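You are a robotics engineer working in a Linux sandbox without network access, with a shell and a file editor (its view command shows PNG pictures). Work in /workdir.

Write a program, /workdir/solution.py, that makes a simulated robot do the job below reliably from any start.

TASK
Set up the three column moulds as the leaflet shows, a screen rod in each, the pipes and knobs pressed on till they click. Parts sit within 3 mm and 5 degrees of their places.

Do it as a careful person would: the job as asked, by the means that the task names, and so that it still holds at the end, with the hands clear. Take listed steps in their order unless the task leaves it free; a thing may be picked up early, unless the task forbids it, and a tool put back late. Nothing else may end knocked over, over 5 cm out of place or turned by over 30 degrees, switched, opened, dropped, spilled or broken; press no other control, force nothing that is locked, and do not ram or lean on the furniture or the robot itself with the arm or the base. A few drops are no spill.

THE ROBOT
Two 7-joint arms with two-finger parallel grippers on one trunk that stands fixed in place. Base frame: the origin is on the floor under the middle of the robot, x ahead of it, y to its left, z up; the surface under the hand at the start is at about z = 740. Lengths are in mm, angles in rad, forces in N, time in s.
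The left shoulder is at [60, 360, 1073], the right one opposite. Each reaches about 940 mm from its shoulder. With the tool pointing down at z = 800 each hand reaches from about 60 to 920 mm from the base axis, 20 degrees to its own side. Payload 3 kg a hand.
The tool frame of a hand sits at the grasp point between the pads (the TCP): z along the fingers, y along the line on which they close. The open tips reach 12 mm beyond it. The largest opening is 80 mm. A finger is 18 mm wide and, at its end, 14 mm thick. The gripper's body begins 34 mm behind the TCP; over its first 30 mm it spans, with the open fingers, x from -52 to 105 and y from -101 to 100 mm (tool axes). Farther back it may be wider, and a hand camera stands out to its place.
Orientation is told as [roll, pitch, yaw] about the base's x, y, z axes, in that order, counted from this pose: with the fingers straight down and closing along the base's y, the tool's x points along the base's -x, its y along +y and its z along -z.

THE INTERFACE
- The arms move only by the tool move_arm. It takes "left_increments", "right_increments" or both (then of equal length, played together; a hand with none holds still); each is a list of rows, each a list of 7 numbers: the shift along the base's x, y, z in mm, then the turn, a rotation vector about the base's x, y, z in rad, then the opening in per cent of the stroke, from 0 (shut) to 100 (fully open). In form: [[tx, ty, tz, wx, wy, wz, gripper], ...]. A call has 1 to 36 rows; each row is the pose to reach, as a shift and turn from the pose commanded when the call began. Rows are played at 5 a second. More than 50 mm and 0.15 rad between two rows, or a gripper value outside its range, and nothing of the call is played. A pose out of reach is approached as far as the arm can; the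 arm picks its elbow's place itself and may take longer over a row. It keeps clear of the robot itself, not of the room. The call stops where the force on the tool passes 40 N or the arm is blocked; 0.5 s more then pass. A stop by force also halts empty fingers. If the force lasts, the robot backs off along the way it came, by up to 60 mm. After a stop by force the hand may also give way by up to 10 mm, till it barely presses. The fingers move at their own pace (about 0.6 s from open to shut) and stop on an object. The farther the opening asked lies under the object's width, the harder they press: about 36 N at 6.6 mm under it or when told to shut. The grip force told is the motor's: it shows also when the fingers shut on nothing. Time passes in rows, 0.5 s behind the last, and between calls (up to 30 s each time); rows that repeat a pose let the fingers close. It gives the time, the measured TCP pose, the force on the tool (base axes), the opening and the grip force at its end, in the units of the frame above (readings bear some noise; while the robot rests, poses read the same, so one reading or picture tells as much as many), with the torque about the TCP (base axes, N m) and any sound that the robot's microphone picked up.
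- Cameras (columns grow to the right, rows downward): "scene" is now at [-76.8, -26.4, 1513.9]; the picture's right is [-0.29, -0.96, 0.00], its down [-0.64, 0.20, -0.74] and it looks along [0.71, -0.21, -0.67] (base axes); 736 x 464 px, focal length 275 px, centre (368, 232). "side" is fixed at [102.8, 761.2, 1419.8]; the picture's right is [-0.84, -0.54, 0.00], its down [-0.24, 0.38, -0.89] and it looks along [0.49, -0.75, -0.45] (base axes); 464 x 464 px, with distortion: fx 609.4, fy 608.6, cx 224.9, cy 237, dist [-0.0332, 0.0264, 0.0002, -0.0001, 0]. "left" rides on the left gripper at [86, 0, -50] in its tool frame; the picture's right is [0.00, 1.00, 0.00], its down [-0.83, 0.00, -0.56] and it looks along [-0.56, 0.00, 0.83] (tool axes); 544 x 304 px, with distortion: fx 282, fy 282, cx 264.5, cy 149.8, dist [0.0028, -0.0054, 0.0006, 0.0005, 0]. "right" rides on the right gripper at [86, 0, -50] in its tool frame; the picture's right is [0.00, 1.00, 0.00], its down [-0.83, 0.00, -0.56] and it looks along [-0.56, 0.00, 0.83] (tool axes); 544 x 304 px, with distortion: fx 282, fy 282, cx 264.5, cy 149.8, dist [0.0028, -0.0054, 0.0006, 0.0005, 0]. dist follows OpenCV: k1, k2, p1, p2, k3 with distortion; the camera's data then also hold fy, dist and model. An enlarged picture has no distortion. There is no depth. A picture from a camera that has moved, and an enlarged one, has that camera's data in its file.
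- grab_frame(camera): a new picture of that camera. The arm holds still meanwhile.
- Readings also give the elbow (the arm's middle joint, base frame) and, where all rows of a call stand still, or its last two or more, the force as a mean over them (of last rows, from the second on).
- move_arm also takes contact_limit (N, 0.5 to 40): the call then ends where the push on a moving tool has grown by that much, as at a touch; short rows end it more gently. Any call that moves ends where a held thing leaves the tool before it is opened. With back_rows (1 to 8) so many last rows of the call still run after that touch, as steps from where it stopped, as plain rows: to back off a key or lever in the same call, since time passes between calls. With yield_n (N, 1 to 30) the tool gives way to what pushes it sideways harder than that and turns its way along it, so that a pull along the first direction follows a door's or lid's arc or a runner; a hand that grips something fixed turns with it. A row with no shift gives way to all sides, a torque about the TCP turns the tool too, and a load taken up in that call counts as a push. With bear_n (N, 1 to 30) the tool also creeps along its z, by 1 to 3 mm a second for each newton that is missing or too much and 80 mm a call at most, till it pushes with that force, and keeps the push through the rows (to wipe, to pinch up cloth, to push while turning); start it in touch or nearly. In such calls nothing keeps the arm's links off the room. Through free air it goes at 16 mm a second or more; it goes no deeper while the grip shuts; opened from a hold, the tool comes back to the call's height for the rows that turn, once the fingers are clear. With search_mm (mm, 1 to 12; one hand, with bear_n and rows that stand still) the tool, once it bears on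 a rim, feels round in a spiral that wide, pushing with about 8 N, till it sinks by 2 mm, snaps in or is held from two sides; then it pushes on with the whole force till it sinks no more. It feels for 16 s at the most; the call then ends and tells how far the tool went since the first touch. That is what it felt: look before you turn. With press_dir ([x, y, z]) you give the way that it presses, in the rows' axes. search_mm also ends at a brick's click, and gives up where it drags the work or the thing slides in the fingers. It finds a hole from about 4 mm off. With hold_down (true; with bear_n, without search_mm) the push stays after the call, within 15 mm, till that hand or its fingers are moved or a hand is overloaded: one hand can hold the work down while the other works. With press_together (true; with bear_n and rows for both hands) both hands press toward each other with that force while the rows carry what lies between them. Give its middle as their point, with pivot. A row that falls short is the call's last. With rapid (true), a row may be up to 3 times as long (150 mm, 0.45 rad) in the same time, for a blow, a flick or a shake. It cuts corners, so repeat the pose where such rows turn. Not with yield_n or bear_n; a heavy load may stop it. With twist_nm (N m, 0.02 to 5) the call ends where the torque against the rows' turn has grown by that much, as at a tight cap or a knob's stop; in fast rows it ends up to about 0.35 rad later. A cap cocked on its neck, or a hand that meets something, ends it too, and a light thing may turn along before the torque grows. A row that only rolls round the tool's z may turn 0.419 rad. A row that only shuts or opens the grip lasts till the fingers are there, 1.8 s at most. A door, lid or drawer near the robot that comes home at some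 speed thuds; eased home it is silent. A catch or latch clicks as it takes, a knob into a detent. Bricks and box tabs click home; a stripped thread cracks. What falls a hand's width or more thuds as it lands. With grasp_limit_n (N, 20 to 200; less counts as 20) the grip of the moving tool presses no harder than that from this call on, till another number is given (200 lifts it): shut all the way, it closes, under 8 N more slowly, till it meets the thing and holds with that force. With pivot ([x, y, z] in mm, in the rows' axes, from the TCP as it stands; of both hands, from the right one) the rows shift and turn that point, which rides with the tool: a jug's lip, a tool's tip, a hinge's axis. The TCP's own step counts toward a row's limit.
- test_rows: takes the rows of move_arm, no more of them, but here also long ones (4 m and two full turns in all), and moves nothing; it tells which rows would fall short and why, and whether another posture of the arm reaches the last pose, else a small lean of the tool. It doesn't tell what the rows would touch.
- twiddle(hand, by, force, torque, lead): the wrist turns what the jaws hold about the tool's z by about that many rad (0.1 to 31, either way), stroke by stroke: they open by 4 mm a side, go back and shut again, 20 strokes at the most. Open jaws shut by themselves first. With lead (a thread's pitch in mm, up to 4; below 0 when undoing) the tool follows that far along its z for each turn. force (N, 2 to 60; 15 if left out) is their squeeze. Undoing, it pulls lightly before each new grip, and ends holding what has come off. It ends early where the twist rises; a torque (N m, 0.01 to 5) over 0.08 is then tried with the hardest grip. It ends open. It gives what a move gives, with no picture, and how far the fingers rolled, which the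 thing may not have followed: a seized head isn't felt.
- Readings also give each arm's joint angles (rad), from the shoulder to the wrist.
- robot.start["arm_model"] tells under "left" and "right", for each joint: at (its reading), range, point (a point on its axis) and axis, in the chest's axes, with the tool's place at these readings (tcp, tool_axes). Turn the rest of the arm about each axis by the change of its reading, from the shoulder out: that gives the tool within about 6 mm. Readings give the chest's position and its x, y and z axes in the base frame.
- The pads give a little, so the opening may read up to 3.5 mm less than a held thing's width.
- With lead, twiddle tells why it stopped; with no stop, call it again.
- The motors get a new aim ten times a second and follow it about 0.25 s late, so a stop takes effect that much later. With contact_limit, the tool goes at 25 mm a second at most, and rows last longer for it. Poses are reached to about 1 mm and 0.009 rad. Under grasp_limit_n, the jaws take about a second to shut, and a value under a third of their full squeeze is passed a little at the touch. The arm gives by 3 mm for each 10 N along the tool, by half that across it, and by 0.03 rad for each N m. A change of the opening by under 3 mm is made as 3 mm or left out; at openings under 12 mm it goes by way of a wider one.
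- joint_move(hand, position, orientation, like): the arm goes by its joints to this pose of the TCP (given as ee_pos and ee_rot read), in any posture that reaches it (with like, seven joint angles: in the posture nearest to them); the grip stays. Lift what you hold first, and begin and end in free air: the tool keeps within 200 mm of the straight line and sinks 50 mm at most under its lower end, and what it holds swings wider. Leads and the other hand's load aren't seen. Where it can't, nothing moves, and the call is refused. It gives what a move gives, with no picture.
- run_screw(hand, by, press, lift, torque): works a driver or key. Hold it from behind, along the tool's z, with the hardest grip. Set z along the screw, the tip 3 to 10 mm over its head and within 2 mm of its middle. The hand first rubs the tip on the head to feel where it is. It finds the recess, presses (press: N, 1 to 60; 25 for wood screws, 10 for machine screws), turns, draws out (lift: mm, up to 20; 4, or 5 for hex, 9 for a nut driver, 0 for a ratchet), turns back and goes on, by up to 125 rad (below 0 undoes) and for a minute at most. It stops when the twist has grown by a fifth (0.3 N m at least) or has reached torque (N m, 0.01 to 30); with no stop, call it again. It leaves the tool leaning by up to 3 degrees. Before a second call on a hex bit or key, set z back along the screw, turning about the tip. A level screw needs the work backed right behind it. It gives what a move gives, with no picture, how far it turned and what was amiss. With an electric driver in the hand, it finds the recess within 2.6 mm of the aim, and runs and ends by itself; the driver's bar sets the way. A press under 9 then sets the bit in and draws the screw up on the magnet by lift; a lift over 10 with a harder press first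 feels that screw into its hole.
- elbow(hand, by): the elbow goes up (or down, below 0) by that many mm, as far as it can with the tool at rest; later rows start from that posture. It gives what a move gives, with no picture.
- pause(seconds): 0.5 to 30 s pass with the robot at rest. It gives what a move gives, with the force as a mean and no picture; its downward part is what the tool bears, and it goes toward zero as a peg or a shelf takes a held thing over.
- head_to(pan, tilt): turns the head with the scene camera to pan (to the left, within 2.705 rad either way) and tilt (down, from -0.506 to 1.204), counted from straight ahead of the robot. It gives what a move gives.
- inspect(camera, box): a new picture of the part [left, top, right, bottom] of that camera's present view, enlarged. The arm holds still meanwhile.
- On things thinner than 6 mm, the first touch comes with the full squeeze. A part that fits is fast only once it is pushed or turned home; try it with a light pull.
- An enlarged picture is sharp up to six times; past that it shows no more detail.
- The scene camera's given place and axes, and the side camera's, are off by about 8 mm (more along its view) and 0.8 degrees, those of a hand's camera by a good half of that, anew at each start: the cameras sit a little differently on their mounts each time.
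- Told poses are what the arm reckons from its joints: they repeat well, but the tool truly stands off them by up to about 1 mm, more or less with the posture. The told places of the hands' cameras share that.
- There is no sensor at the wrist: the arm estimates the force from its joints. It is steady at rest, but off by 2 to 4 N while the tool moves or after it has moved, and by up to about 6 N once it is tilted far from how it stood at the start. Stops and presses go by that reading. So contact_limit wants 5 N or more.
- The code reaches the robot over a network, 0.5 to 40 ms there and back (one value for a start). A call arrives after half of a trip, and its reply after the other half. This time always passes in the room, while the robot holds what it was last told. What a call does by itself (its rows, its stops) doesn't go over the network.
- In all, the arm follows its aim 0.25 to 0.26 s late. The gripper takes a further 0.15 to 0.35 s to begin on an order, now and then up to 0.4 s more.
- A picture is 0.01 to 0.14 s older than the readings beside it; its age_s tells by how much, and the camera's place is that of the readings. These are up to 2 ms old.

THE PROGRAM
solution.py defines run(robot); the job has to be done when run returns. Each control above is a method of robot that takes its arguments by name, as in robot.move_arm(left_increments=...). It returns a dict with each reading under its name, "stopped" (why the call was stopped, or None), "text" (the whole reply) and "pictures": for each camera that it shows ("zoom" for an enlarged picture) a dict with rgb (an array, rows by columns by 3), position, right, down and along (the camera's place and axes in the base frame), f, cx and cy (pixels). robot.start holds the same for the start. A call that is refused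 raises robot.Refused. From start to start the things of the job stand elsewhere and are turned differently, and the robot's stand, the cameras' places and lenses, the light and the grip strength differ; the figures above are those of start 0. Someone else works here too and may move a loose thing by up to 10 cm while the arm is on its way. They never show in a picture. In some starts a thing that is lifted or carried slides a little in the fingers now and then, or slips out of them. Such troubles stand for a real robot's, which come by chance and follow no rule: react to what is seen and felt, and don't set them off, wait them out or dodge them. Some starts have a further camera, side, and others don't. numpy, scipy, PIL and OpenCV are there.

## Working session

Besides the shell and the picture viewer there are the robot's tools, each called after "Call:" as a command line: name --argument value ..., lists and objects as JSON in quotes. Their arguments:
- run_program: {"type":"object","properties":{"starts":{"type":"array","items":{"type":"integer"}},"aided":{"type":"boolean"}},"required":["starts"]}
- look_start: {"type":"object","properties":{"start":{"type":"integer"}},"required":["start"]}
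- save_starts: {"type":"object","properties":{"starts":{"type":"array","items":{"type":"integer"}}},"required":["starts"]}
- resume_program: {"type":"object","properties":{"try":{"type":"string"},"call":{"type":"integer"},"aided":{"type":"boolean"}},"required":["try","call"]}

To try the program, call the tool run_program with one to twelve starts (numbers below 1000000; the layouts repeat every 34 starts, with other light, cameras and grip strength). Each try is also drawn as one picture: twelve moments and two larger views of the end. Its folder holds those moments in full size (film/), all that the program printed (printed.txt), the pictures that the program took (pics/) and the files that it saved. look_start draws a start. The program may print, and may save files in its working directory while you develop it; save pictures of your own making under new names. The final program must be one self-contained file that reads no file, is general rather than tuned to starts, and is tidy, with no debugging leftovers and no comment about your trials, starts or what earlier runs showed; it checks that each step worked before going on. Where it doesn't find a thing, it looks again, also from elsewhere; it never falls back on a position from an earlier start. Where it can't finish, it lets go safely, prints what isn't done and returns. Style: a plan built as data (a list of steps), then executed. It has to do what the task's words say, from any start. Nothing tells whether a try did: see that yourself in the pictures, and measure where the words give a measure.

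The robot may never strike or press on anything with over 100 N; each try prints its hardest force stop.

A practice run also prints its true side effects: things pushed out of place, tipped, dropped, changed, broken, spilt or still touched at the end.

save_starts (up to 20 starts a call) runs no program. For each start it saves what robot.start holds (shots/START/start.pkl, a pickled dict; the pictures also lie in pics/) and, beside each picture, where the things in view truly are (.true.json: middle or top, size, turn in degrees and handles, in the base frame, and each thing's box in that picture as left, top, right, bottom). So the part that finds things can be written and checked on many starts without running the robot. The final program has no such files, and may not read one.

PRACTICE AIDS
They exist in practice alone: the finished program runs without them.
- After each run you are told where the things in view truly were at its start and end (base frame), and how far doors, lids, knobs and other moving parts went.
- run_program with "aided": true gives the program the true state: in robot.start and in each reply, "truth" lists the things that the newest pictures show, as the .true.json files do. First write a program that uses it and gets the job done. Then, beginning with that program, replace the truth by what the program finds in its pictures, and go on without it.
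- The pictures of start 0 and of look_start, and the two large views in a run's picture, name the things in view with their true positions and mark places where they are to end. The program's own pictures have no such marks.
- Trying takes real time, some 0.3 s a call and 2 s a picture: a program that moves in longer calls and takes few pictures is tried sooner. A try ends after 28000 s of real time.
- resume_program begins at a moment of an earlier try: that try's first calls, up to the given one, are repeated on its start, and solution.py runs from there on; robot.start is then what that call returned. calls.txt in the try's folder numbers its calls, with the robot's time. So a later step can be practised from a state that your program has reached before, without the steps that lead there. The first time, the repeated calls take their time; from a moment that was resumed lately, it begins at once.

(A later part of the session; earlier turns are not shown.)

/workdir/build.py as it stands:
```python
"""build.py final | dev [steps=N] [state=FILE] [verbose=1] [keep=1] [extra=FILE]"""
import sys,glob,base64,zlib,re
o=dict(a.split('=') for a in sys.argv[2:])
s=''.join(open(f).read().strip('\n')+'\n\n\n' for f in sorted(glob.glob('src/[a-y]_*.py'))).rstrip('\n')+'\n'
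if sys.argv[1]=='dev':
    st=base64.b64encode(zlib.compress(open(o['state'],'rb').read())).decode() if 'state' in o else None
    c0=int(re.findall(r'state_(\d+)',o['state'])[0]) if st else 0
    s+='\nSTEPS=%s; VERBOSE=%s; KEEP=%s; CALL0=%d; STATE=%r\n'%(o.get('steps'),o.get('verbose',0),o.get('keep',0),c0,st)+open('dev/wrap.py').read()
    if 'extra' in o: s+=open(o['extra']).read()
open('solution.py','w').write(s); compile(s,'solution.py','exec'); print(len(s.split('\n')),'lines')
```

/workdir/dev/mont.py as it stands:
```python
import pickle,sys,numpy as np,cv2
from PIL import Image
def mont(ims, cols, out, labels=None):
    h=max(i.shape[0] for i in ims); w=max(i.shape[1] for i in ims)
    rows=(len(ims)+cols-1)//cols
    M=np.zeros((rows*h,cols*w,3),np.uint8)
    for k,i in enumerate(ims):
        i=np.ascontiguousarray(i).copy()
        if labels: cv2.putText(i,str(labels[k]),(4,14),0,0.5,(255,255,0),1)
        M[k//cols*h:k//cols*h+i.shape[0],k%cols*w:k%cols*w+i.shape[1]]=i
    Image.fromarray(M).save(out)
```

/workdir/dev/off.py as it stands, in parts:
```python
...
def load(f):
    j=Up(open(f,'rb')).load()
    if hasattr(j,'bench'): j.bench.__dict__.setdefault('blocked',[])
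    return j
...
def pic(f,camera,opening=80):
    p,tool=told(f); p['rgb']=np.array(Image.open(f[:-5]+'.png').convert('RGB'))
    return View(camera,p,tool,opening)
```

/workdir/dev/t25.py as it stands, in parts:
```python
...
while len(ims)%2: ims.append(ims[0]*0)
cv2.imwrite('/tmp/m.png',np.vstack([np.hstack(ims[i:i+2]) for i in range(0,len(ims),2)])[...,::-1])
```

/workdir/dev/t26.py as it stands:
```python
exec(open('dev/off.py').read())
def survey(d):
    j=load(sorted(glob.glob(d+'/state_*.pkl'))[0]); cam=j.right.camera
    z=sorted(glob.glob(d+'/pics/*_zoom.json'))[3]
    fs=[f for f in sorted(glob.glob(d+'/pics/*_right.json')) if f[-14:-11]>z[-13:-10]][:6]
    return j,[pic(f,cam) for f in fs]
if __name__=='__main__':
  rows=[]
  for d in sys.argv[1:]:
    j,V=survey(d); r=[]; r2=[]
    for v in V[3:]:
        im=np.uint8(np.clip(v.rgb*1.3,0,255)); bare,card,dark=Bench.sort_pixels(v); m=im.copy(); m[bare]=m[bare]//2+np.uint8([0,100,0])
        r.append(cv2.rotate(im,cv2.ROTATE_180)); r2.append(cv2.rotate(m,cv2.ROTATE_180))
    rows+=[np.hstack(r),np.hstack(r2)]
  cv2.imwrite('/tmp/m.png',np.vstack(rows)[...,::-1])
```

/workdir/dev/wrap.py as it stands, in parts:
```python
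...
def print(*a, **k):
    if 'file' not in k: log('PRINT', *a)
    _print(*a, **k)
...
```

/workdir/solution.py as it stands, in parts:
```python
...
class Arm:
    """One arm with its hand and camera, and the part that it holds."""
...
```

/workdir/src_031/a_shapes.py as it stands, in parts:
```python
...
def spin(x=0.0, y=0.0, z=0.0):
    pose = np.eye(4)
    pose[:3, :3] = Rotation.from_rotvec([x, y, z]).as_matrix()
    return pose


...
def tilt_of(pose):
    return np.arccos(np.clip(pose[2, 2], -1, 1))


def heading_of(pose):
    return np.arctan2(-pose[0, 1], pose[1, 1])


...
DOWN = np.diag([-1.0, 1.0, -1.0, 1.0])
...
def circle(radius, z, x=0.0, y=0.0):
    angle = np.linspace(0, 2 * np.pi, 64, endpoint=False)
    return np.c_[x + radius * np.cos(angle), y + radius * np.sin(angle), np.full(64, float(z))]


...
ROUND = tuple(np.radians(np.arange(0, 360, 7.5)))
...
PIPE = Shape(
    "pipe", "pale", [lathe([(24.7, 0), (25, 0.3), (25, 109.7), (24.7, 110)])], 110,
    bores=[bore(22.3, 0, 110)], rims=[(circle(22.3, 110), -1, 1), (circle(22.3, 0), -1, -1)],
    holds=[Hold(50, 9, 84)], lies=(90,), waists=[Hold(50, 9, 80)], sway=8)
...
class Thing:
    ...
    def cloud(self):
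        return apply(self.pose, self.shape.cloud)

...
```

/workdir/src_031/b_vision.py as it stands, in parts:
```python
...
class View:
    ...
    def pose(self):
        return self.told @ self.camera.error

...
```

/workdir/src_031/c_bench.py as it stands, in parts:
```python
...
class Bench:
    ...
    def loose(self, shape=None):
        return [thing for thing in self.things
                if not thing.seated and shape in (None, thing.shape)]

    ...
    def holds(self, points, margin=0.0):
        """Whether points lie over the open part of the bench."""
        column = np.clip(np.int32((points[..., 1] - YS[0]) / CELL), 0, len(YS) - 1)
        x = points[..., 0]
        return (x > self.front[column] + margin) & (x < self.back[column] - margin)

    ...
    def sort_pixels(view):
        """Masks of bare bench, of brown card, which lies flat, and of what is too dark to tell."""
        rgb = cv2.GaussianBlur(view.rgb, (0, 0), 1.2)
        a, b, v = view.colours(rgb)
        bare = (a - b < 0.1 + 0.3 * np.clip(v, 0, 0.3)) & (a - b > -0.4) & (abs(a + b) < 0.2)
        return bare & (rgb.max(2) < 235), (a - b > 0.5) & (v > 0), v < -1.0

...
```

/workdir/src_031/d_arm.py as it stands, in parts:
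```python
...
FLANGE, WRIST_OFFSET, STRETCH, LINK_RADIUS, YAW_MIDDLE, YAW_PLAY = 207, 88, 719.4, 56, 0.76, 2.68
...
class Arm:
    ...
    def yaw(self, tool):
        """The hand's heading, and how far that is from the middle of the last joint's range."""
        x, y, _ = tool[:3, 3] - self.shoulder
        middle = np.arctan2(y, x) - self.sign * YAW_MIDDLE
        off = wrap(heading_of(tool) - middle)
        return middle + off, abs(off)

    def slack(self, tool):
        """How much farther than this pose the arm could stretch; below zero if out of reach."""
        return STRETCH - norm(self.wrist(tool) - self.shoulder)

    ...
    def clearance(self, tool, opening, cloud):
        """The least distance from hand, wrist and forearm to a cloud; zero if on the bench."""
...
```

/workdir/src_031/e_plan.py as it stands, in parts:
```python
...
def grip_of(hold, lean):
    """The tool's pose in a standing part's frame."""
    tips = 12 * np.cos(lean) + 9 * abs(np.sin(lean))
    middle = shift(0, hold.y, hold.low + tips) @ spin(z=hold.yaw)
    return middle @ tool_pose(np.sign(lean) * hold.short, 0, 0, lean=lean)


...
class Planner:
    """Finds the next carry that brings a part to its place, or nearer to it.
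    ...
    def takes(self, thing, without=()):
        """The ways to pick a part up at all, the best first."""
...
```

Call:
run_program --starts '[26,27,28]' --aided true

```text
start 26: the program ran to its end; ended at 545 s after 376 calls; force stops 0; side effects: none; picture: runs/033_start26/film.png
truly, at the start (base frame, mm): foot bung middle [606.0, 1.0, 757.0], turned -111.0 degrees; flower screen rod middle [671.0, -515.0, 811.0], turned -87.0 degrees; guide lid middle [643.0, -654.0, 750.0], turned -105.0 degrees; foot bung middle [748.0, 7.0, 757.0], turned -81.0 degrees; flower screen rod middle [751.0, -527.0, 811.0], turned -104.0 degrees; guide lid middle [734.0, -628.0, 750.0], turned -55.0 degrees; foot bung middle [869.0, -22.0, 757.0], turned -82.0 degrees; flower screen rod middle [818.0, -523.0, 811.0], turned -93.0 degrees; guide lid middle [830.0, -649.0, 750.0], turned -101.0 degrees; pipe yoke middle [712.0, -319.0, 745.0], turned -77.0 degrees; mould pipe middle [649.0, -79.0, 795.0], turned 11.0 degrees; pull knob middle [598.0, -221.0, 751.0], turned 6.0 degrees; mould pipe middle [744.0, -109.0, 795.0], turned -13.0 degrees; pull knob middle [587.0, -318.0, 751.0], turned 5.0 degrees; mould pipe middle [859.0, -128.0, 795.0], turned -6.0 degrees; pull knob middle [616.0, -437.0, 751.0], turned -3.0 degrees
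truly, at the end (base frame, mm): foot bung middle [825.0, -230.0, 765.0], turned -43.0 degrees; flower screen rod middle [824.0, -230.0, 853.0], turned -64.0 degrees; guide lid middle [825.0, -230.0, 882.0], turned -46.0 degrees; foot bung middle [825.0, -311.0, 765.0], turned 37.0 degrees; flower screen rod middle [825.0, -311.0, 853.0], turned -75.0 degrees; guide lid middle [825.0, -311.0, 882.0], turned 2.0 degrees; foot bung middle [826.0, -390.0, 765.0], turned -175.0 degrees; flower screen rod middle [825.0, -389.0, 853.0], turned -54.0 degrees; guide lid middle [826.0, -389.0, 882.0], turned -117.0 degrees; pipe yoke middle [826.0, -310.0, 835.0], turned -90.0 degrees; mould pipe middle [826.0, -390.0, 825.0], turned -52.0 degrees; pull knob middle [825.0, -311.0, 923.0], turned -3.0 degrees; mould pipe middle [825.0, -311.0, 825.0], turned 14.0 degrees; pull knob middle [825.0, -389.0, 923.0], turned 4.0 degrees; mould pipe middle [825.0, -230.0, 825.0], turned -2.0 degrees; pull knob middle [824.0, -230.0, 923.0], turned 13.0 degrees
Trying again, as a part is not where it was.
END placed 16 real 937 s cpu 33

start 27: the program ran to its end; ended at 207 s after 138 calls; force stops 0; side effects: none; picture: runs/033_start27/film.png
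truly, at the start (base frame, mm): foot bung middle [627.0, -13.0, 757.0], turned -102.0 degrees; flower screen rod middle [666.0, -531.0, 811.0], turned -101.0 degrees; guide lid middle [632.0, -625.0, 750.0], turned -108.0 degrees; foot bung middle [743.0, 19.0, 757.0], turned -71.0 degrees; flower screen rod middle [754.0, -556.0, 811.0], turned -103.0 degrees; guide lid middle [728.0, -640.0, 750.0], turned -67.0 degrees; foot bung middle [843.0, -2.0, 757.0], turned -91.0 degrees; flower screen rod middle [841.0, -567.0, 811.0], turned -99.0 degrees; guide lid middle [816.0, -640.0, 750.0], turned -101.0 degrees; pipe yoke middle [726.0, -339.0, 745.0], turned -74.0 degrees; mould pipe middle [644.0, -116.0, 795.0], turned -23.0 degrees; pull knob middle [740.0, -160.0, 751.0], turned -7.0 degrees; mould pipe middle [727.0, -85.0, 795.0], turned 10.0 degrees; pull knob middle [607.0, -315.0, 751.0], turned -8.0 degrees; mould pipe middle [894.0, -189.0, 795.0], turned 4.0 degrees; pull knob middle [591.0, -396.0, 751.0], turned -22.0 degrees
truly, at the end (base frame, mm): foot bung middle [825.0, -231.0, 765.0], turned 19.0 degrees; flower screen rod middle [666.0, -531.0, 811.0], turned -101.0 degrees; guide lid middle [632.0, -625.0, 750.0], turned -108.0 degrees; foot bung middle [825.0, -310.0, 765.0], turned -138.0 degrees; flower screen rod middle [754.0, -556.0, 811.0], turned -103.0 degrees; guide lid middle [728.0, -640.0, 750.0], turned -67.0 degrees; foot bung middle [824.0, -389.0, 765.0], turned 148.0 degrees; flower screen rod middle [841.0, -567.0, 811.0], turned -99.0 degrees; guide lid middle [816.0, -640.0, 750.0], turned -101.0 degrees; pipe yoke middle [726.0, -339.0, 745.0], turned -74.0 degrees; mould pipe middle [825.0, -231.0, 825.0],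 turned 3.0 degrees; pull knob middle [740.0, -160.0, 751.0], turned -7.0 degrees; mould pipe middle [825.0, -310.0, 825.0], turned 48.0 degrees; pull knob middle [607.0, -315.0, 751.0], turned -8.0 degrees; mould pipe middle [894.0, -189.0, 795.0], turned 4.0 degrees; pull knob middle [591.0, -396.0, 751.0], turned -22.0 degrees
Trying again, as the bung left the fingers.
Giving up, as no pipe was found within reach.
Not done: the pipe at -80 mm along the base.
Not done: the yoke at +0 mm along the base.
Not done: the rod at +80 mm along the base.
Not done: the rod at +0 mm along the base.
Not done: the rod at -80 mm along the base.
Not done: the lid at +80 mm along the base.
Not done: the lid at +0 mm along the base.
Not done: the lid at -80 mm along the base.
Not done: the knob at +80 mm along the base.
Not done: the knob at +0 mm along the base.
Not done: the knob at -80 mm along the base.
END placed 5 real 335 s cpu 24

start 28: the program ran to its end; ended at 102 s after 59 calls; force stops 0; side effects: none; picture: runs/033_start28/film.png
truly, at the start (base frame, mm): foot bung middle [650.0, -11.0, 757.0], turned -100.0 degrees; flower screen rod middle [608.0, -485.0, 811.0], turned -65.0 degrees; guide lid middle [737.0, -702.0, 750.0], turned -65.0 degrees; foot bung middle [739.0, -4.0, 757.0], turned -90.0 degrees; flower screen rod middle [759.0, -519.0, 811.0], turned -72.0 degrees; guide lid middle [708.0, -598.0, 750.0], turned -87.0 degrees; foot bung middle [866.0, -14.0, 757.0], turned -81.0 degrees; flower screen rod middle [850.0, -528.0, 811.0], turned -110.0 degrees; guide lid middle [836.0, -623.0, 750.0], turned -85.0 degrees; pipe yoke middle [715.0, -329.0, 745.0], turned -82.0 degrees; mould pipe middle [610.0, -182.0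, 795.0], turned -23.0 degrees; pull knob middle [577.0, -243.0, 751.0], turned 1.0 degrees; mould pipe middle [718.0, -115.0, 795.0], turned -6.0 degrees; pull knob middle [621.0, -244.0, 751.0], turned -17.0 degrees; mould pipe middle [792.0, -126.0, 795.0], turned -3.0 degrees; pull knob middle [598.0, -341.0, 751.0], turned 3.0 degrees
truly, at the end (base frame, mm): foot bung middle [825.0, -230.0, 765.0], turned -67.0 degrees; flower screen rod middle [608.0, -485.0, 811.0], turned -65.0 degrees; guide lid middle [737.0, -702.0, 750.0], turned -65.0 degrees; foot bung middle [825.0, -311.0, 765.0], turned -104.0 degrees; flower screen rod middle [759.0, -519.0, 811.0], turned -72.0 degrees; guide lid middle [708.0, -598.0, 750.0], turned -87.0 degrees; foot bung middle [866.0, -14.0, 757.0], turned -81.0 degrees; flower screen rod middle [850.0, -528.0, 811.0], turned -110.0 degrees; guide lid middle [836.0, -623.0, 750.0], turned -85.0 degrees; pipe yoke middle [715.0, -329.0, 745.0], turned -82.0 degrees; mould pipe middle [610.0, -182.0, 795.0], turned -23.0 degrees; pull knob middle [577.0, -243.0, 751.0], turned 1.0 degrees; mould pipe middle [718.0, -115.0, 795.0], turned -6.0 degrees; pull knob middle [621.0, -244.0, 751.0], turned -17.0 degrees; mould pipe middle [792.0, -126.0, 795.0], turned -3.0 degrees; pull knob middle [598.0, -341.0, 751.0], turned 3.0 degrees
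Giving up, as no bung was found within reach.
Not done: the bung at -80 mm along the base.
Not done: the pipe at +80 mm along the base.
Not done: the pipe at +0 mm along the base.
Not done: the pipe at -80 mm along the base.
Not done: the yoke at +0 mm along the base.
Not done: the rod at +80 mm along the base.
Not done: the rod at +0 mm along the base.
Not done: the rod at -80 mm along the base.
Not done: the lid at +80 mm along the base.
Not done: the lid at +0 mm along the base.
Not done: the lid at -80 mm along the base.
Not done: the knob at +80 mm along the base.
Not done: the knob at +0 mm along the base.
Not done: the knob at -80 mm along the base.
END placed 2 real 163 s cpu 25
```

```bash
cd /workdir && grep -E "look q|RAISE|elbow|NOGRIP|PRINT" runs/033_start26/log.txt | cut -c1-170 | head -36; echo ...; grep -c RAISE runs/033_start26/log.txt; grep -A14 "STEP 12" runs/033_start26/log.txt | cut -c1-200;  grep -E "elbow" runs/032_start26/calls.txt | head -12 | paste -sd' '; grep -c elbow runs/032_start2*/calls.txt | paste -sd' '; cat dev/t9.py dev/off.py
```

```text
   3     5       look q [-0.76 -0.05  0.83  2.14  0.04  1.03  0.05]
   3     5     elbow [ 130.9 -343.9 1390.9] sunk 0 swivel 2
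   5     7       look q [-0.41  0.78  0.65  1.36 -0.48  1.16  0.29]
   5     7     elbow [ 327.  -420.9 1250.9] sunk 18 swivel -28
   7    10       look q [-0.59  0.81  0.85  1.4  -0.63  1.21 -0.97]
   7    10     elbow [ 316.9 -456.  1250.9] sunk 33 swivel -37
   9    13       look q [-0.55  0.44  0.59  2.07 -0.59  0.4   0.47]
   9    13     elbow [ 252.1 -422.  1330. ] sunk 10 swivel -16
  11    16       look q [-0.24  0.67  0.43  1.42 -0.29  1.12  1.54]
  11    16     elbow [ 316.1 -387.1 1274. ] sunk 7 swivel -17
  13    19       look q [-0.71  0.64  0.59  1.33 -0.35  1.27 -0.12]
  13    19     elbow [ 275. -484. 1285.] sunk 11 swivel -22
  15    21       look q [-1.02  0.07  0.62  2.02 -0.04  1.06 -0.38]
  15    21     elbow [ 148.2 -412.  1383.1] sunk 0 swivel -3
  17    24       look q [-0.84 -0.12  0.89  2.19  0.11  1.03 -0.02]
  17    24     elbow [ 116.8 -327.9 1393.1] sunk 1 swivel 6
  19    26       look q [-0.47  0.29  1.07  1.9  -0.29  1.11  0.71]
  19    26     elbow [ 208.  -353.9 1363.9] sunk 9 swivel -17
  21    28       look q [ 0.2   0.82  0.84  1.13 -0.59  1.41  0.95]
  21    28     elbow [ 312.  -247.  1248.2] sunk 25 swivel -38
  23    30       look q [-0.21  0.69  0.84  1.36 -0.51  1.32  0.64]
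  23    30     elbow [ 310.2 -349.9 1282. ] sunk 23 swivel -32
  25    41       look q [ 0.04  0.51  0.61  1.97 -1.11  0.64  1.56]
  27    43       look q [ 0.13  0.71  0.49  1.9  -1.34  0.58  1.76]
  32    54       look q [-0.57  1.27  0.98  1.37 -0.79  0.68 -0.67]
  40    63       look q [-0.63  1.15  1.07  1.42 -0.76  0.78 -0.63]
  41    66    RAISE elbow [ 349.  -480.9 1166. ] sunk 79 swivel -57 > elbow [ 340.8 -371.9 1239.9] sunk 4 swivel -12 tool moved [0.1 0.  0.8]
  43    71       look q [ 0.7   0.99 -0.38  1.    0.34  1.2   1.78]
  45    73       look q [ 0.7   1.15 -0.38  0.99  0.4   1.07  1.75]
  50    84       look q [ 0.14  1.03 -0.12  1.12  0.12  1.   -0.64]
  59    95       look q [ 0.14  0.89 -0.12  1.13  0.1   1.12 -0.63]
  59    95     elbow [ 355.9 -328.8 1207.9] sunk 1 swivel 6
  61   100       look q [ 0.44  0.73 -0.12  1.41  0.1   1.   -0.05]
  63   101       look q [ 0.44  0.77 -0.12  1.42  0.1   0.96 -0.07]
  68   111       look q [ 0.56  0.6   0.02  1.7  -0.01  0.84 -0.59]
  72   117     elbow [ 261.9 -231.9 1296.1] sunk 0 swivel -1
...
1
 294   444 == STEP 12 lid -80.0
 294   444 fetch right lid [ 830.28 -649.49] lean 0.32 hold 56 0.0 final cost 32
 294   444     elbow [ 328.1 -300.1 1250.1] sunk 9 swivel 18
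 296   447       look q [ 0.03  1.03 -0.63  1.15  0.69  0.83 -0.3 ]
 296   447    sight [-0.31  0.1 ] 0.93 0.94 true[830.0, -649.0, 750.0] tilt 0 d=[-0.03 -0.39  0.  ]
 298   449       look q [-0.04  1.21 -0.53  1.07  0.72  0.7  -0.34]
 298   449    sight [ 0.57 -0.23] 0.99 1.00 true[830.0, -649.0, 750.0] tilt 0 d=[ 0.53 -0.62  0.  ]
 300   452    lower True F [-1.2 -3.8 -2.5] tcp [ 830.8 -648.8  764.6] w 73.6
 301   454    held [-0.28  0.02 -0.56] [1. 6. 1.] w 54.1 grip 35.5 q [-0.05  1.28 -0.51  1.02  0.72  0.65 -0.3 ]
 303   457       look q [ 0.62  0.86 -0.87  1.44  0.55  0.85  0.38]
 303   457    inhand [-0.17  0.13  0.12] [ 3.  1. -0.] 0.73 0.99 true[825.0, -388.0, 960.0] tilt 0 d=[ 0.48 -1.15 -0.08]
 303   457    aim [0.88 0.26 0.06] ['0.48 1.00']
 307   461    lined F [-0.4 -1.6 -0.2] foot [ 0.77 -0.34 54.66] tilt 3 w 54.1
 308   464    lower True F [-1.5 -1.6  2.4] foot [ 0.48 -0.46  0.56] tilt 7 w 54.1
 308   464    let go F [-1.5 -1.6  2.4] foot [ 0.48 -0.46  0.56] tilt 7 w 54.1
91 153.0 s elbow 106 176.3 s elbow 124 203.6 s elbow 193 291.7 s elbow 255 394.7 s elbow 273 423.2 s elbow 291 448.5 s elbow 309 474.6 s elbow 319 487.2 s elbow 322 492.7 s elbow 325 496.0 s elbow 328 499.1 s elbow
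runs/032_start20/calls.txt:0 runs/032_start21/calls.txt:0 runs/032_start22/calls.txt:0 runs/032_start23/calls.txt:0 runs/032_start24/calls.txt:1 runs/032_start25/calls.txt:0 runs/032_start26/calls.txt:73 runs/032_start27/calls.txt:0 runs/032_start28/calls.txt:0 runs/032_start29/calls.txt:0
exec(open('dev/t1.py').read())
import json
CL=pickle.load(open('dev/clutter.pkl','rb'))
class FakeRobot: pass
def load(s):
    r=FakeRobot(); r.start=pickle.load(open(f'shots/{s}/start.pkl','rb'))
    tr={}
    for f in glob.glob(f'shots/{s}/pics/*.true.json'):
        for t in json.load(open(f))['things']: tr[(t['name'],tuple(t['centre']))]=t
    b=Bench(Thing(BASE,shift(824.5,-310,740))); b.things+=truth_things(tr.values())
    b.clutter,b.front,b.back=CL[s if s in CL and s!=3 else 10]
    A=[Arm(r,'right'),Arm(r,'left')]; A[0].wall=b.right_end(); return b,A
Z={BUNG:8,PIPE:30,YOKE:95,ROD:42,LID:132,KNOB:172}
if __name__=='__main__':
  for s in map(int,sys.argv[1:]):
    b,arms=load(s); P=Planner(b,arms); out=''; t0=time.time()
    for sh in Z:
        out+=' |'+sh.name
        for y in ([0] if sh is YOKE else SOCKETS):
            seat=b.base.pose@shift(0,y,Z[sh])
            for _ in range(5):
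                leg=P.next_leg(sh,seat)
                if leg is None: out+=' NONE %s'%[place_of(t.pose)[:2] for t in b.loose(sh)]; b.loose(sh) and b.things.remove(b.loose(sh)[0]); break
                lean=tilt_of(leg.grip@DOWN); cl=b.cloud([leg.thing])
                g=[leg.arm.clearance(p@leg.grip,opening_of(leg.hold),cl) for p in (leg.source,leg.goal)]
                out+=' %s%s%.0f/%.0f,%.0f'%('' if leg.final else '[%s %s>%s]'%(leg.arm.side[0],leg.thing.shape.name,place_of(leg.goal)[:2].astype(int)),'F' if leg.hold.width==56 and sh is BUNG else '',np.degrees(lean),*g)+('s' if leg.hold.short else '')
                leg.thing.pose=leg.goal
                if leg.final: leg.thing.seated=True; break
    print(s,'%.0fs'%(time.time()-t0),out)
import sys,pickle,time,glob,io; sys.path.insert(0,'dev')
from mont import mont
for _f in sorted(glob.glob('src/[a-y]_*.py')): exec(compile(open(_f).read(),_f,'exec'))
np.set_printoptions(precision=2,suppress=True,linewidth=160)
SH={s.name:s for s in [*KIT,BASE]}; _Job=Job
class Up(pickle.Unpickler):
    def persistent_load(s,n): return None if n=='robot' else globals()[n[6:]] if n.startswith('class ') else SH[n]
def load(f):
    j=Up(open(f,'rb')).load()
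    if hasattr(j,'bench'): j.bench.__dict__.setdefault('blocked',[])
    return j
def view(f):
    rgb,d,things,ld,held,truth=load(f); v=View.__new__(View); v.__dict__.update(d); v.rgb=np.float32(rgb)
    v.things,v.load,v.held,v.truth=things,ld,held,truth; return v
def draw(v,things,others=None,window=0.6,k=1):
    im=cv2.resize(np.uint8(v.rgb),None,fx=k,fy=k,interpolation=cv2.INTER_CUBIC)
    for t in things:
        e,_=v.edges(t,window,v.cover([o for o in (things if others is None else others) if o is not t]))
        if e is None: continue
        for u,w,g in zip(v.project(e.points),e.weights,e.gaps):
            cv2.circle(im,tuple(np.int32(((u+.5)*k-.5)*16)),10,(0,255,255) if w>.3 and abs(g)<window else (255,0,0),-1,cv2.LINE_AA,4)
    return cv2.rotate(im,cv2.ROTATE_180)
def six(p): return '%s %s'%(place_of(p),(turn_of(p)*1000).round())
import json
from PIL import Image
MOUNT=shift(*CAMERA_PLACE)@spin(y=-0.596)@spin(z=np.pi/2)
def told(f):
    p=json.load(open(f)); ax=np.column_stack([p[n] for n in ('right','down','along')])
    return p,shift(*p['position'])@spin(*turn_of(ax))@inv(MOUNT)
def pic(f,camera,opening=80):
    p,tool=told(f); p['rgb']=np.array(Image.open(f[:-5]+'.png').convert('RGB'))
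    return View(camera,p,tool,opening)
```

```bash
cd /workdir && for s in 27 28; do grep -v -E "look q|elbow|Not done" runs/033_start$s/log.txt | grep -E "survey|STEP|fetch|PRINT|missing|b\[" | cut -c1-330; ls runs/033_start$s/*.pkl; done
```

```text
  23    28 survey cpu 9 base [ 825.48 -309.44  740.  ] [ 0.  0. -0.] cam [-0.23  2.86  2.37] [-3.  3. -6.] missing []
  23    28 p[ 644.1 -116.2] p[727.5 -84.9] r[ 843.2 -567.7] r[ 755.3 -556.6] r[ 666.8 -531.1] y[ 726.  -338.6] b[627.8 -13.2] b[843.8  -1.6] b[743.7  20.1] l[ 633.1 -625.5] l[ 728.5 -639.8] l[ 816.7 -640.5] k[ 591.1 -396.1] k[ 606.8 -314.5] k[ 740.4 -159.2] p[ 894.6 -187.9]
  23    28 == STEP 0 bung 80.0
  23    28 fetch right bung [627.78 -13.24] lean 0.32 hold 44 0.0 final cost 39
  41    66 == STEP 1 bung 0.0
  41    66 fetch right bung [743.18  19.69] lean 0.00 hold 44 0.0 final cost 37
  49    80 PRINT Trying again, as the bung left the fingers.
  49    80    missing ['bung'] focus [742.45  19.8  916.99]
  57    90    still missing [] adopted 0
  57    90 fetch right bung [743.89  20.18] lean 0.00 hold 44 0.0 final cost 37
  74   117 == STEP 2 bung -80.0
  74   117 fetch right bung [843.5  -2.5] lean 0.60 hold 44 0.0 final cost 72
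  91   144 == STEP 3 pipe 80.0
  91   144 fetch right pipe [ 644.45 -115.71] lean 0.00 hold 50 0.0 final cost 2
 114   173 == STEP 4 pipe 0.0
 114   173 fetch right pipe [727.22 -85.33] lean 0.00 hold 50 0.0 final cost 3
 137   202 == STEP 5 pipe -80.0
 137   202 PRINT Giving up, as no pipe was found within reach.
 138   207 PRINT END placed 5 real 335 s cpu 24
runs/033_start27/state_0023.pkl
runs/033_start27/state_0041.pkl
runs/033_start27/state_0074.pkl
runs/033_start27/state_0091.pkl
runs/033_start27/state_0114.pkl
runs/033_start27/state_0137.pkl
  23    29 survey cpu 9 base [ 825.57 -309.08  740.  ] [0. 0. 1.] cam [-3.65 -1.48  0.  ] [2. 4. 6.] missing []
  23    29 p[ 611.1 -180.9] p[ 718.4 -113.9] p[ 792.7 -125.3] r[ 852.1 -526.4] r[ 761.  -517.9] r[ 609.3 -484. ] y[ 715.3 -328.1] b[739.7  -3.1] b[867.  -12.6] b[650.6  -9.6] l[ 708.3 -597.3] l[ 837.4 -622.3] l[ 738.3 -700.8] k[ 598.9 -340.1] k[ 577.4 -242.4] k[ 621.2 -242.8]
  23    29 == STEP 0 bung 80.0
  23    29 fetch right bung [650.63  -9.62] lean 0.60 hold 44 0.0 final cost 53
  40    61 == STEP 1 bung 0.0
  40    61 fetch right bung [739.92  -3.87] lean 0.00 hold 44 0.0 final cost 61
  58    92 == STEP 2 bung -80.0
  58    92 PRINT Giving up, as no bung was found within reach.
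  59   102 PRINT END placed 2 real 163 s cpu 25
runs/033_start28/state_0023.pkl
runs/033_start28/state_0040.pkl
runs/033_start28/state_0058.pkl
```

```bash
cd /workdir && cat dev/t25.py; cat > dev/t30.py <<'E'
exec(open('dev/off.py').read())
def top(j,k=1.6):
    b=j.bench; im=np.full((int(560*k),int(1000*k),3),255,np.uint8)
    P=lambda p:(int((280-p[1])*k),int((1040-p[0])*k))
    for p in b.clutter[np.argsort(b.clutter[:,2])]:
        g=int(230-min(p[2]-740,200)); cv2.circle(im,P(p),4,(g,g,g),-1)
    for t in b.things:
        for p in t.cloud(): cv2.circle(im,P(p),1,(0,0,200) if not t.seated else (0,140,0),-1)
    for x in range(500,1040,100): cv2.putText(im,str(x),P((x,275)),0,.5,(255,0,0))
    for y in range(-700,280,100): cv2.putText(im,str(y),P((490,y)),0,.5,(255,0,0))
    return im
if __name__=='__main__':
    cv2.imwrite('/tmp/m.png',np.vstack([top(load(f),1.0) for f in sys.argv[1:]]))
E
python dev/t30.py runs/033_start27/state_0023.pkl runs/033_start28/state_0058.pkl
```

```text
exec(open('dev/off.py').read())
# clutter maps of several runs
ims=[]
for d in sys.argv[1:]:
    j=load(sorted(glob.glob(d+'/state_*.pkl'))[0]); b=j.bench
    im=np.zeros((len(XS),len(YS),3),np.uint8); c=b.clutter
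    for p in c[np.argsort(c[:,2])]:
        cv2.circle(im,(int((p[1]-YS[0])/CELL),int((p[0]-XS[0])/CELL)),2,(60,120,160) if p[2]<745 else (int(min(255,100+(p[2]-740))),)*3,-1)
    for t in b.things:
        for p in t.cloud()[::5]: im[int((p[0]-XS[0])/CELL),int((p[1]-YS[0])/CELL)]=(0,255,0)
    im=np.ascontiguousarray(im[::-1,::-1]); cv2.putText(im,d[5:],(300,270),0,0.6,(255,255,0)); ims.append(im)
    bx=c[(c[:,2]>800)&(c[:,0]<860)&(c[:,1]>-700)]
    print(d, len(bx) and (bx.min(0),bx.max(0)))
while len(ims)%2: ims.append(ims[0]*0)
cv2.imwrite('/tmp/m.png',np.vstack([np.hstack(ims[i:i+2]) for i in range(0,len(ims),2)])[...,::-1])
```

View /tmp/m.png

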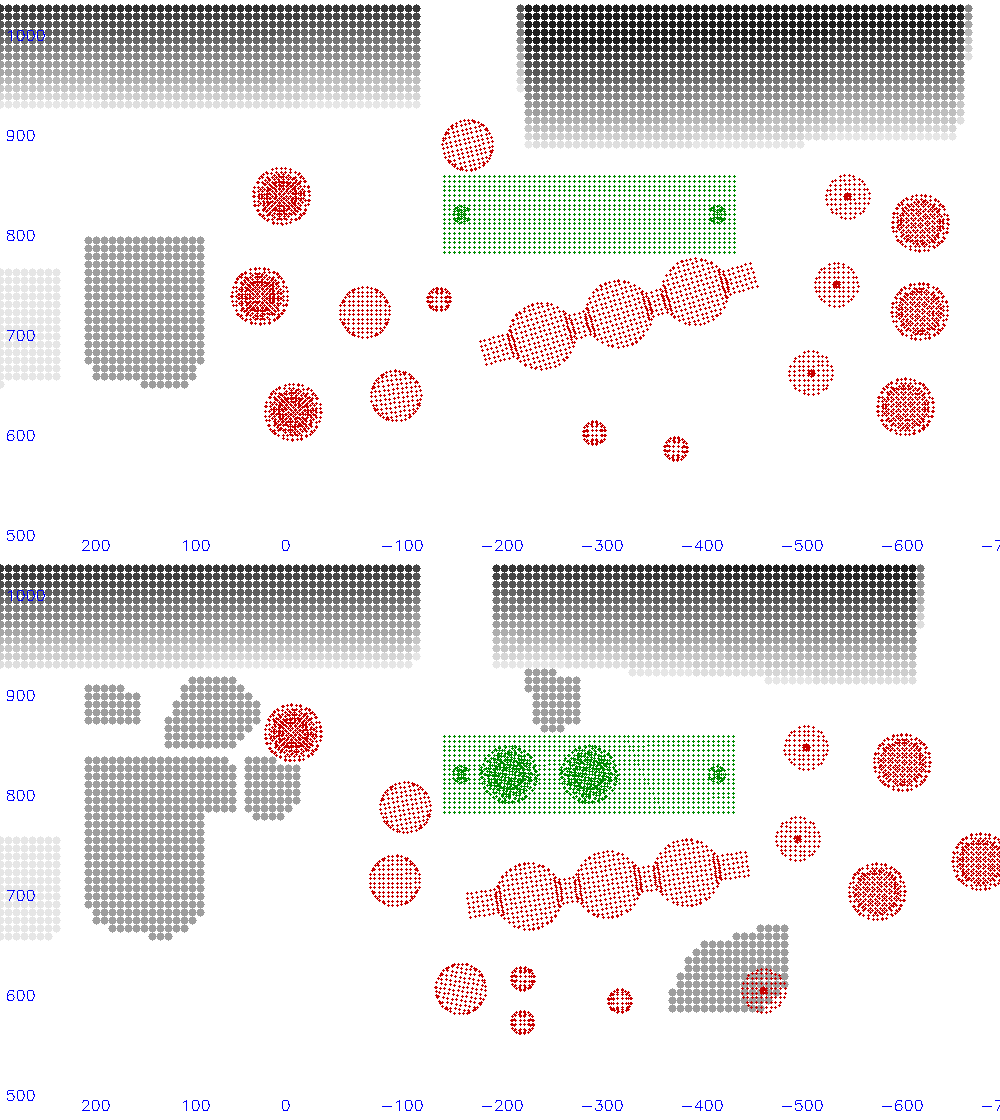

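```bash
cd /workdir && cat dev/t27.py; cat > dev/t31.py <<'E'
exec(open('dev/off.py').read())
d=sys.argv[1]; j=load(sorted(glob.glob(d+'/state_*.pkl'))[0]); b=j.bench
fs=sorted(glob.glob(d+'/pics/*_right.json'))[2:8]
rows=[]
print(j.right.camera.bench)
for f in fs[::2]+fs[5:]:
    v=pic(f,j.right.camera); bare,card,dark=b.sort_pixels(v); print(v.bench)
    im=np.uint8(v.rgb); m=np.uint8(np.dstack([card,bare,dark])*200)
    rows.append(np.hstack([im[::-1,::-1],m[::-1,::-1]]))
cv2.imwrite('/tmp/m.png',np.vstack(rows)[...,::-1])
E
python dev/t31.py runs/033_start28
```

```text
exec(open('dev/t26.py').read().split("if __name__")[0])
from multiprocessing import Pool
def one(d):
    j,V=survey(d); b=j.bench; old=(b.back.copy(),b.front.copy()); b.clutter=np.zeros((0,3)); b.find_edges(V); b.map_clutter(V); c=b.clutter
    bx=c[(c[:,2]>800)&(c[:,0]<860)&(c[:,1]>-700)&(c[:,1]<290)]
    return '%s %s %s n=%d back %.0f front %.0f '%(d,bx.min(0)[:2],bx.max(0)[:2],(bx[:,2]>810).sum(),abs(b.back-old[0])[80:500].max(),abs(b.front-old[1])[80:500].max())+str(b.back[70::35].astype(int))+' %d'%b.right_end()
with Pool(2) as p: print('\n'.join(p.map(one,sorted(glob.glob('runs/012_*/')+glob.glob('runs/022_*')+glob.glob('runs/027_*'))[-24:])))
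[162.33 191.95 215.68]
[160.99 190.37 213.91]
[172.36 203.8  229.01]
[165.09 195.21 219.35]
[157.13 185.8  208.77]
```

View /tmp/m.png

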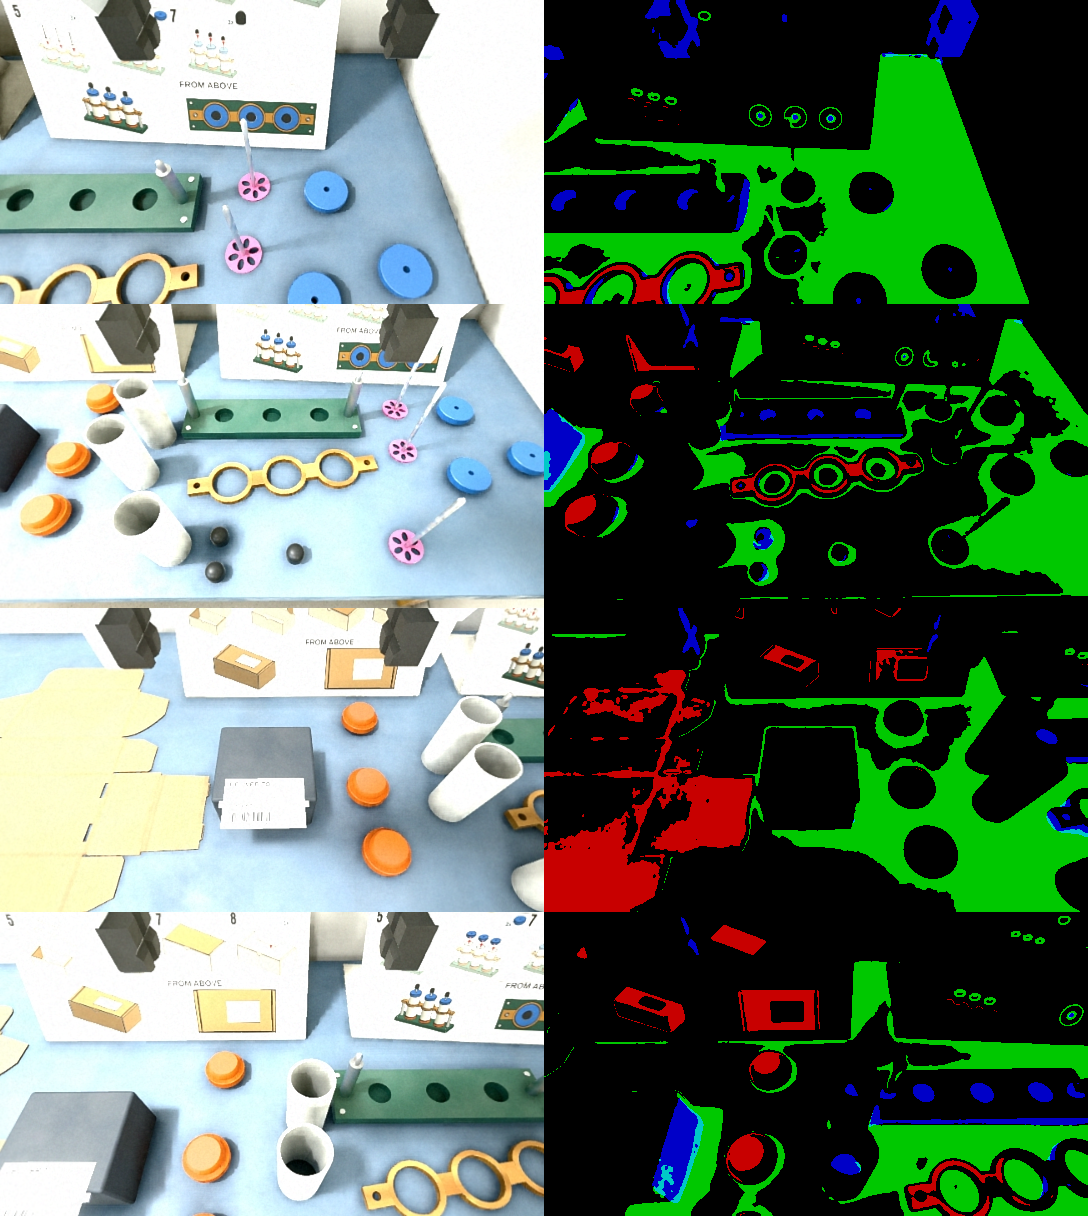

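```bash
cd /workdir && cat > dev/t32.py <<'E'
exec(open('dev/off.py').read())
for f in sorted(glob.glob('runs/033_start27/state_*.pkl')):
    j=load(f); b=j.bench; part=min(b.loose(PIPE),key=lambda t:-t.pose[0,3])
    for tight in (False,True):
        P=Planner(b,j.arms,tight); T=P.takes(part)
        print(f[-8:-4],tight,len(T),[(t.arm.side[0],round(t.cost),round(tilt_of(t.grip@DOWN),2),round(heading_of(t.source@t.grip),2)) for t in T[:3]])
for a in j.arms:
  for lean in np.arange(0,1.3,0.1):
    best=(-99,)
    for turn in ROUND:
      for sg in (1,-1):
        tool=part.pose@spin(z=turn)@grip_of(PIPE.holds[0],sg*lean)
        if a.yaw(tool)[1]<YAW_PLAY:
            s=a.slack(tool); c=a.clearance(tool,68,b.cloud([part]))
            best=max(best,(min(s,c),round(s,1),round(c,1),round(heading_of(tool),2),sg))
    print(a.side,'%.1f'%lean,best[1:])
E
python dev/t32.py; cat dev/t26.py | head -20
```

```text
0023 False 9 [('r', 23, np.float64(0.32), np.float64(0.36)), ('r', 27, np.float64(0.47), np.float64(0.49)), ('r', 29, np.float64(0.32), np.float64(-2.78))]
0023 True 48 [('r', 21, np.float64(0.34), np.float64(0.36)), ('r', 22, np.float64(0.36), np.float64(0.36)), ('r', 22, np.float64(0.26), np.float64(0.23))]
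0041 False 9 [('r', 23, np.float64(0.32), np.float64(0.36)), ('r', 27, np.float64(0.47), np.float64(0.49)), ('r', 29, np.float64(0.32), np.float64(-2.78))]
0041 True 48 [('r', 21, np.float64(0.34), np.float64(0.36)), ('r', 22, np.float64(0.36), np.float64(0.36)), ('r', 22, np.float64(0.26), np.float64(0.23))]
0074 False 9 [('r', 25, np.float64(0.32), np.float64(0.37)), ('r', 28, np.float64(0.47), np.float64(0.5)), ('r', 30, np.float64(0.32), np.float64(-3.04))]
0074 True 48 [('r', 22, np.float64(0.36), np.float64(0.37)), ('r', 22, np.float64(0.26), np.float64(0.24)), ('r', 22, np.float64(0.34), np.float64(0.37))]
0091 False 9 [('r', 25, np.float64(0.32), np.float64(0.37)), ('r', 28, np.float64(0.47), np.float64(0.5)), ('r', 30, np.float64(0.32), np.float64(-3.04))]
0091 True 48 [('r', 22, np.float64(0.36), np.float64(0.37)), ('r', 22, np.float64(0.26), np.float64(0.24)), ('r', 22, np.float64(0.34), np.float64(0.37))]
0114 False 0 []
0114 True 0 []
0137 False 0 []
0137 True 0 []
right 0.0 (np.float64(-46.6), np.float64(8.8), np.float64(2.98), 1)
right 0.1 (np.float64(-26.9), np.float64(0.0), np.float64(0.24), -1)
right 0.2 (np.float64(-8.4), np.float64(0.0), np.float64(0.24), -1)
right 0.3 (np.float64(8.4), np.float64(0.0), np.float64(0.24), -1)
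right 0.4 (np.float64(23.2), np.float64(0.0), np.float64(0.24), -1)
right 0.5 (np.float64(35.8), np.float64(0.0), np.float64(0.24), -1)
right 0.6 (np.float64(45.9), np.float64(0.0), np.float64(0.24), -1)
right 0.7 (np.float64(53.3), np.float64(0.0), np.float64(0.24), -1)
right 0.8 (np.float64(57.8), np.float64(0.0), np.float64(0.24), -1)
right 0.9 (np.float64(59.3), np.float64(0.0), np.float64(0.24), -1)
right 1.0 (np.float64(58.9), np.float64(0.0), np.float64(3.12), 1)
right 1.1 (np.float64(59.0), np.float64(0.0), np.float64(2.98), 1)
right 1.2 (np.float64(58.5), np.float64(0.0), np.float64(2.98), 1)
left 0.0 ()
left 0.1 ()
left 0.2 ()
left 0.3 ()
left 0.4 ()
left 0.5 ()
left 0.6 (np.float64(-98.2), np.float64(0.0), np.float64(2.59), 1)
left 0.7 (np.float64(-90.1), np.float64(0.0), np.float64(2.59), 1)
left 0.8 (np.float64(-84.7), np.float64(0.0), np.float64(2.59), 1)
left 0.9 (np.float64(-82.2), np.float64(0.0), np.float64(2.59), 1)
left 1.0 (np.float64(-82.1), np.float64(0.0), np.float64(2.33), 1)
left 1.1 (np.float64(-82.3), np.float64(0.0), np.float64(-0.94), -1)
left 1.2 (np.float64(-82.5), np.float64(0.0), np.float64(-0.16), -1)
exec(open('dev/off.py').read())
def survey(d):
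    j=load(sorted(glob.glob(d+'/state_*.pkl'))[0]); cam=j.right.camera
    z=sorted(glob.glob(d+'/pics/*_zoom.json'))[3]
    fs=[f for f in sorted(glob.glob(d+'/pics/*_right.json')) if f[-14:-11]>z[-13:-10]][:6]
    return j,[pic(f,cam) for f in fs]
if __name__=='__main__':
  rows=[]
  for d in sys.argv[1:]:
    j,V=survey(d); r=[]; r2=[]
    for v in V[3:]:
        im=np.uint8(np.clip(v.rgb*1.3,0,255)); bare,card,dark=Bench.sort_pixels(v); m=im.copy(); m[bare]=m[bare]//2+np.uint8([0,100,0])
        r.append(cv2.rotate(im,cv2.ROTATE_180)); r2.append(cv2.rotate(m,cv2.ROTATE_180))
    rows+=[np.hstack(r),np.hstack(r2)]
  cv2.imwrite('/tmp/m.png',np.vstack(rows)[...,::-1])
```

```bash
cd /workdir && sed -n 305,318p runs/032_start26/calls.txt | paste -sd' '; sed -n 1,3p runs/032_start26/calls.txt; python build.py final >/dev/null && cat >> solution.py <<'E'

def run(robot):
    np.set_printoptions(precision=2, suppress=True, linewidth=200)
    a = Arm(robot, "right") if "right" in robot.start.get("pictures", {}) else None
    def show(tag, r):
        print(tag, np.array(r["right_ee_pos"]), np.array(r["right_ee_rot"]), "q", np.array(r["right_joint angles"]), "elbow", r["right_elbow"], r.get("stopped"))
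    show("start", robot.start)
    print(robot.start["text"][:700])
    r = robot.move_arm(right_increments=[[0, 0, 45 * k, 0, 0, 0, 100] for k in range(1, 5)]); show("up", r)
    r = robot.elbow(hand="right", by=200); show("elbow", r); print(r["text"][:300])
    p = np.array(r["right_ee_pos"]); d = np.array((500, -480, 1080)) - p
    r = robot.move_arm(right_increments=[[*(d * k / 12), 0, 0, 0, 100] for k in range(1, 13)]); show("park", r)
    r = robot.elbow(hand="right", by=200); show("elbow", r)
    r = robot.joint_move(hand="right", position=[500, -480, 1080], orientation=[0, 0, 0], like=[-0.25, 0, 0, 2.2, 0, 1, -0.25]); show("joint", r); print(r["t"], r["text"][:400])
E
python - <<'E'
import pickle
s=pickle.load(open('/workdir/shots/0/start.pkl','rb'))
for side in ('right','left'):
    m=s['arm_model'][side]
    print(side,[ (k,v) if k!='joints' else [(j['range']) for j in v] for k,v in m.items()] if isinstance(m,dict) else m)
E
```

```text
305 470.1 s move_arm 306 471.6 s move_arm 307 472.8 s move_arm 308 472.8 s inspect 309 474.6 s elbow 310 477.9 s move_arm 311 477.9 s grab_frame 312 480.2 s move_arm 313 480.2 s grab_frame 314 481.0 s move_arm 315 482.3 s move_arm 316 483.0 s move_arm 317 484.7 s move_arm 318 486.4 s move_arm
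1 2.3 s move_arm
2 5.2 s move_arm
3 5.2 s grab_frame
right [('at', [-0.01763, -0.19443, 0.08133, 2.36161, 0.0178, 0.97389, 0.05323]), ('range', [[-2.86234, 2.86234], [-1.72788, 1.72788], [-2.86234, 2.86234], [0.10472, 3.03687], [-2.86234, 2.86234], [-0.57596, 3.12414], [-3.64774, 2.07694]]), ('point', [[60.0, -360.0, 0.0], [60.0, -360.0, 0.0], [-1.0, -358.9, 310.0], [79.7, -353.6, 325.9], [443.1, -333.3, 178.3], [443.1, -333.3, 178.3], [531.0, -328.8, 71.3]]), ('axis', [[0.0, 0.0, 1.0], [0.0175, 0.9998, 0.0], [-0.1932, 0.0034, 0.9812], [-0.0622, 0.9979, -0.0157], [0.826, 0.0426, -0.5621], [-0.0522, 0.9986, -0.0009], [0.0, -0.0009, -1.0]]), ('slides', [False, False, False, False, False, False, False]), ('tcp', [531.0, -328.9, -28.7]), ('tool_axes', [[-1.0, 0.001, 0.0], [0.001, 1.0, -0.0009], [0.0, -0.0009, -1.0]])]
left [('at', [0.31957, 0.08674, 0.10175, 1.87326, -0.0096, 1.18246, 0.42377]), ('range', [[-2.86234, 2.86234], [-1.72788, 1.72788], [-2.86234, 2.86234], [0.10472, 3.03687], [-2.86234, 2.86234], [-0.57596, 3.12414], [-3.64774, 2.07694]]), ('point', [[60.0, 360.0, 0.0], [60.0, 360.0, 0.0], [86.0, 351.4, 314.8], [161.0, 317.8, 307.7], [513.6, 159.3, 238.5], [513.6, 159.3, 238.5], [593.8, 123.1, 131.4]]), ('axis', [[0.0, 0.0, -1.0], [0.3141, 0.9494, 0.0], [-0.0823, 0.0272, -0.9962], [0.4085, 0.9127, -0.0088], [-0.8433, 0.3811, 0.3791], [0.4119, 0.9113, 0.0002], [0.0003, -0.0003, 1.0]]), ('slides', [False, False, False, False, False, False, False]), ('tcp', [593.8, 123.1, 31.4]), ('tool_axes', [[-1.0, 0.0007, 0.0003], [0.0007, 1.0, 0.0003], [-0.0003, 0.0003, -1.0]])]
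```

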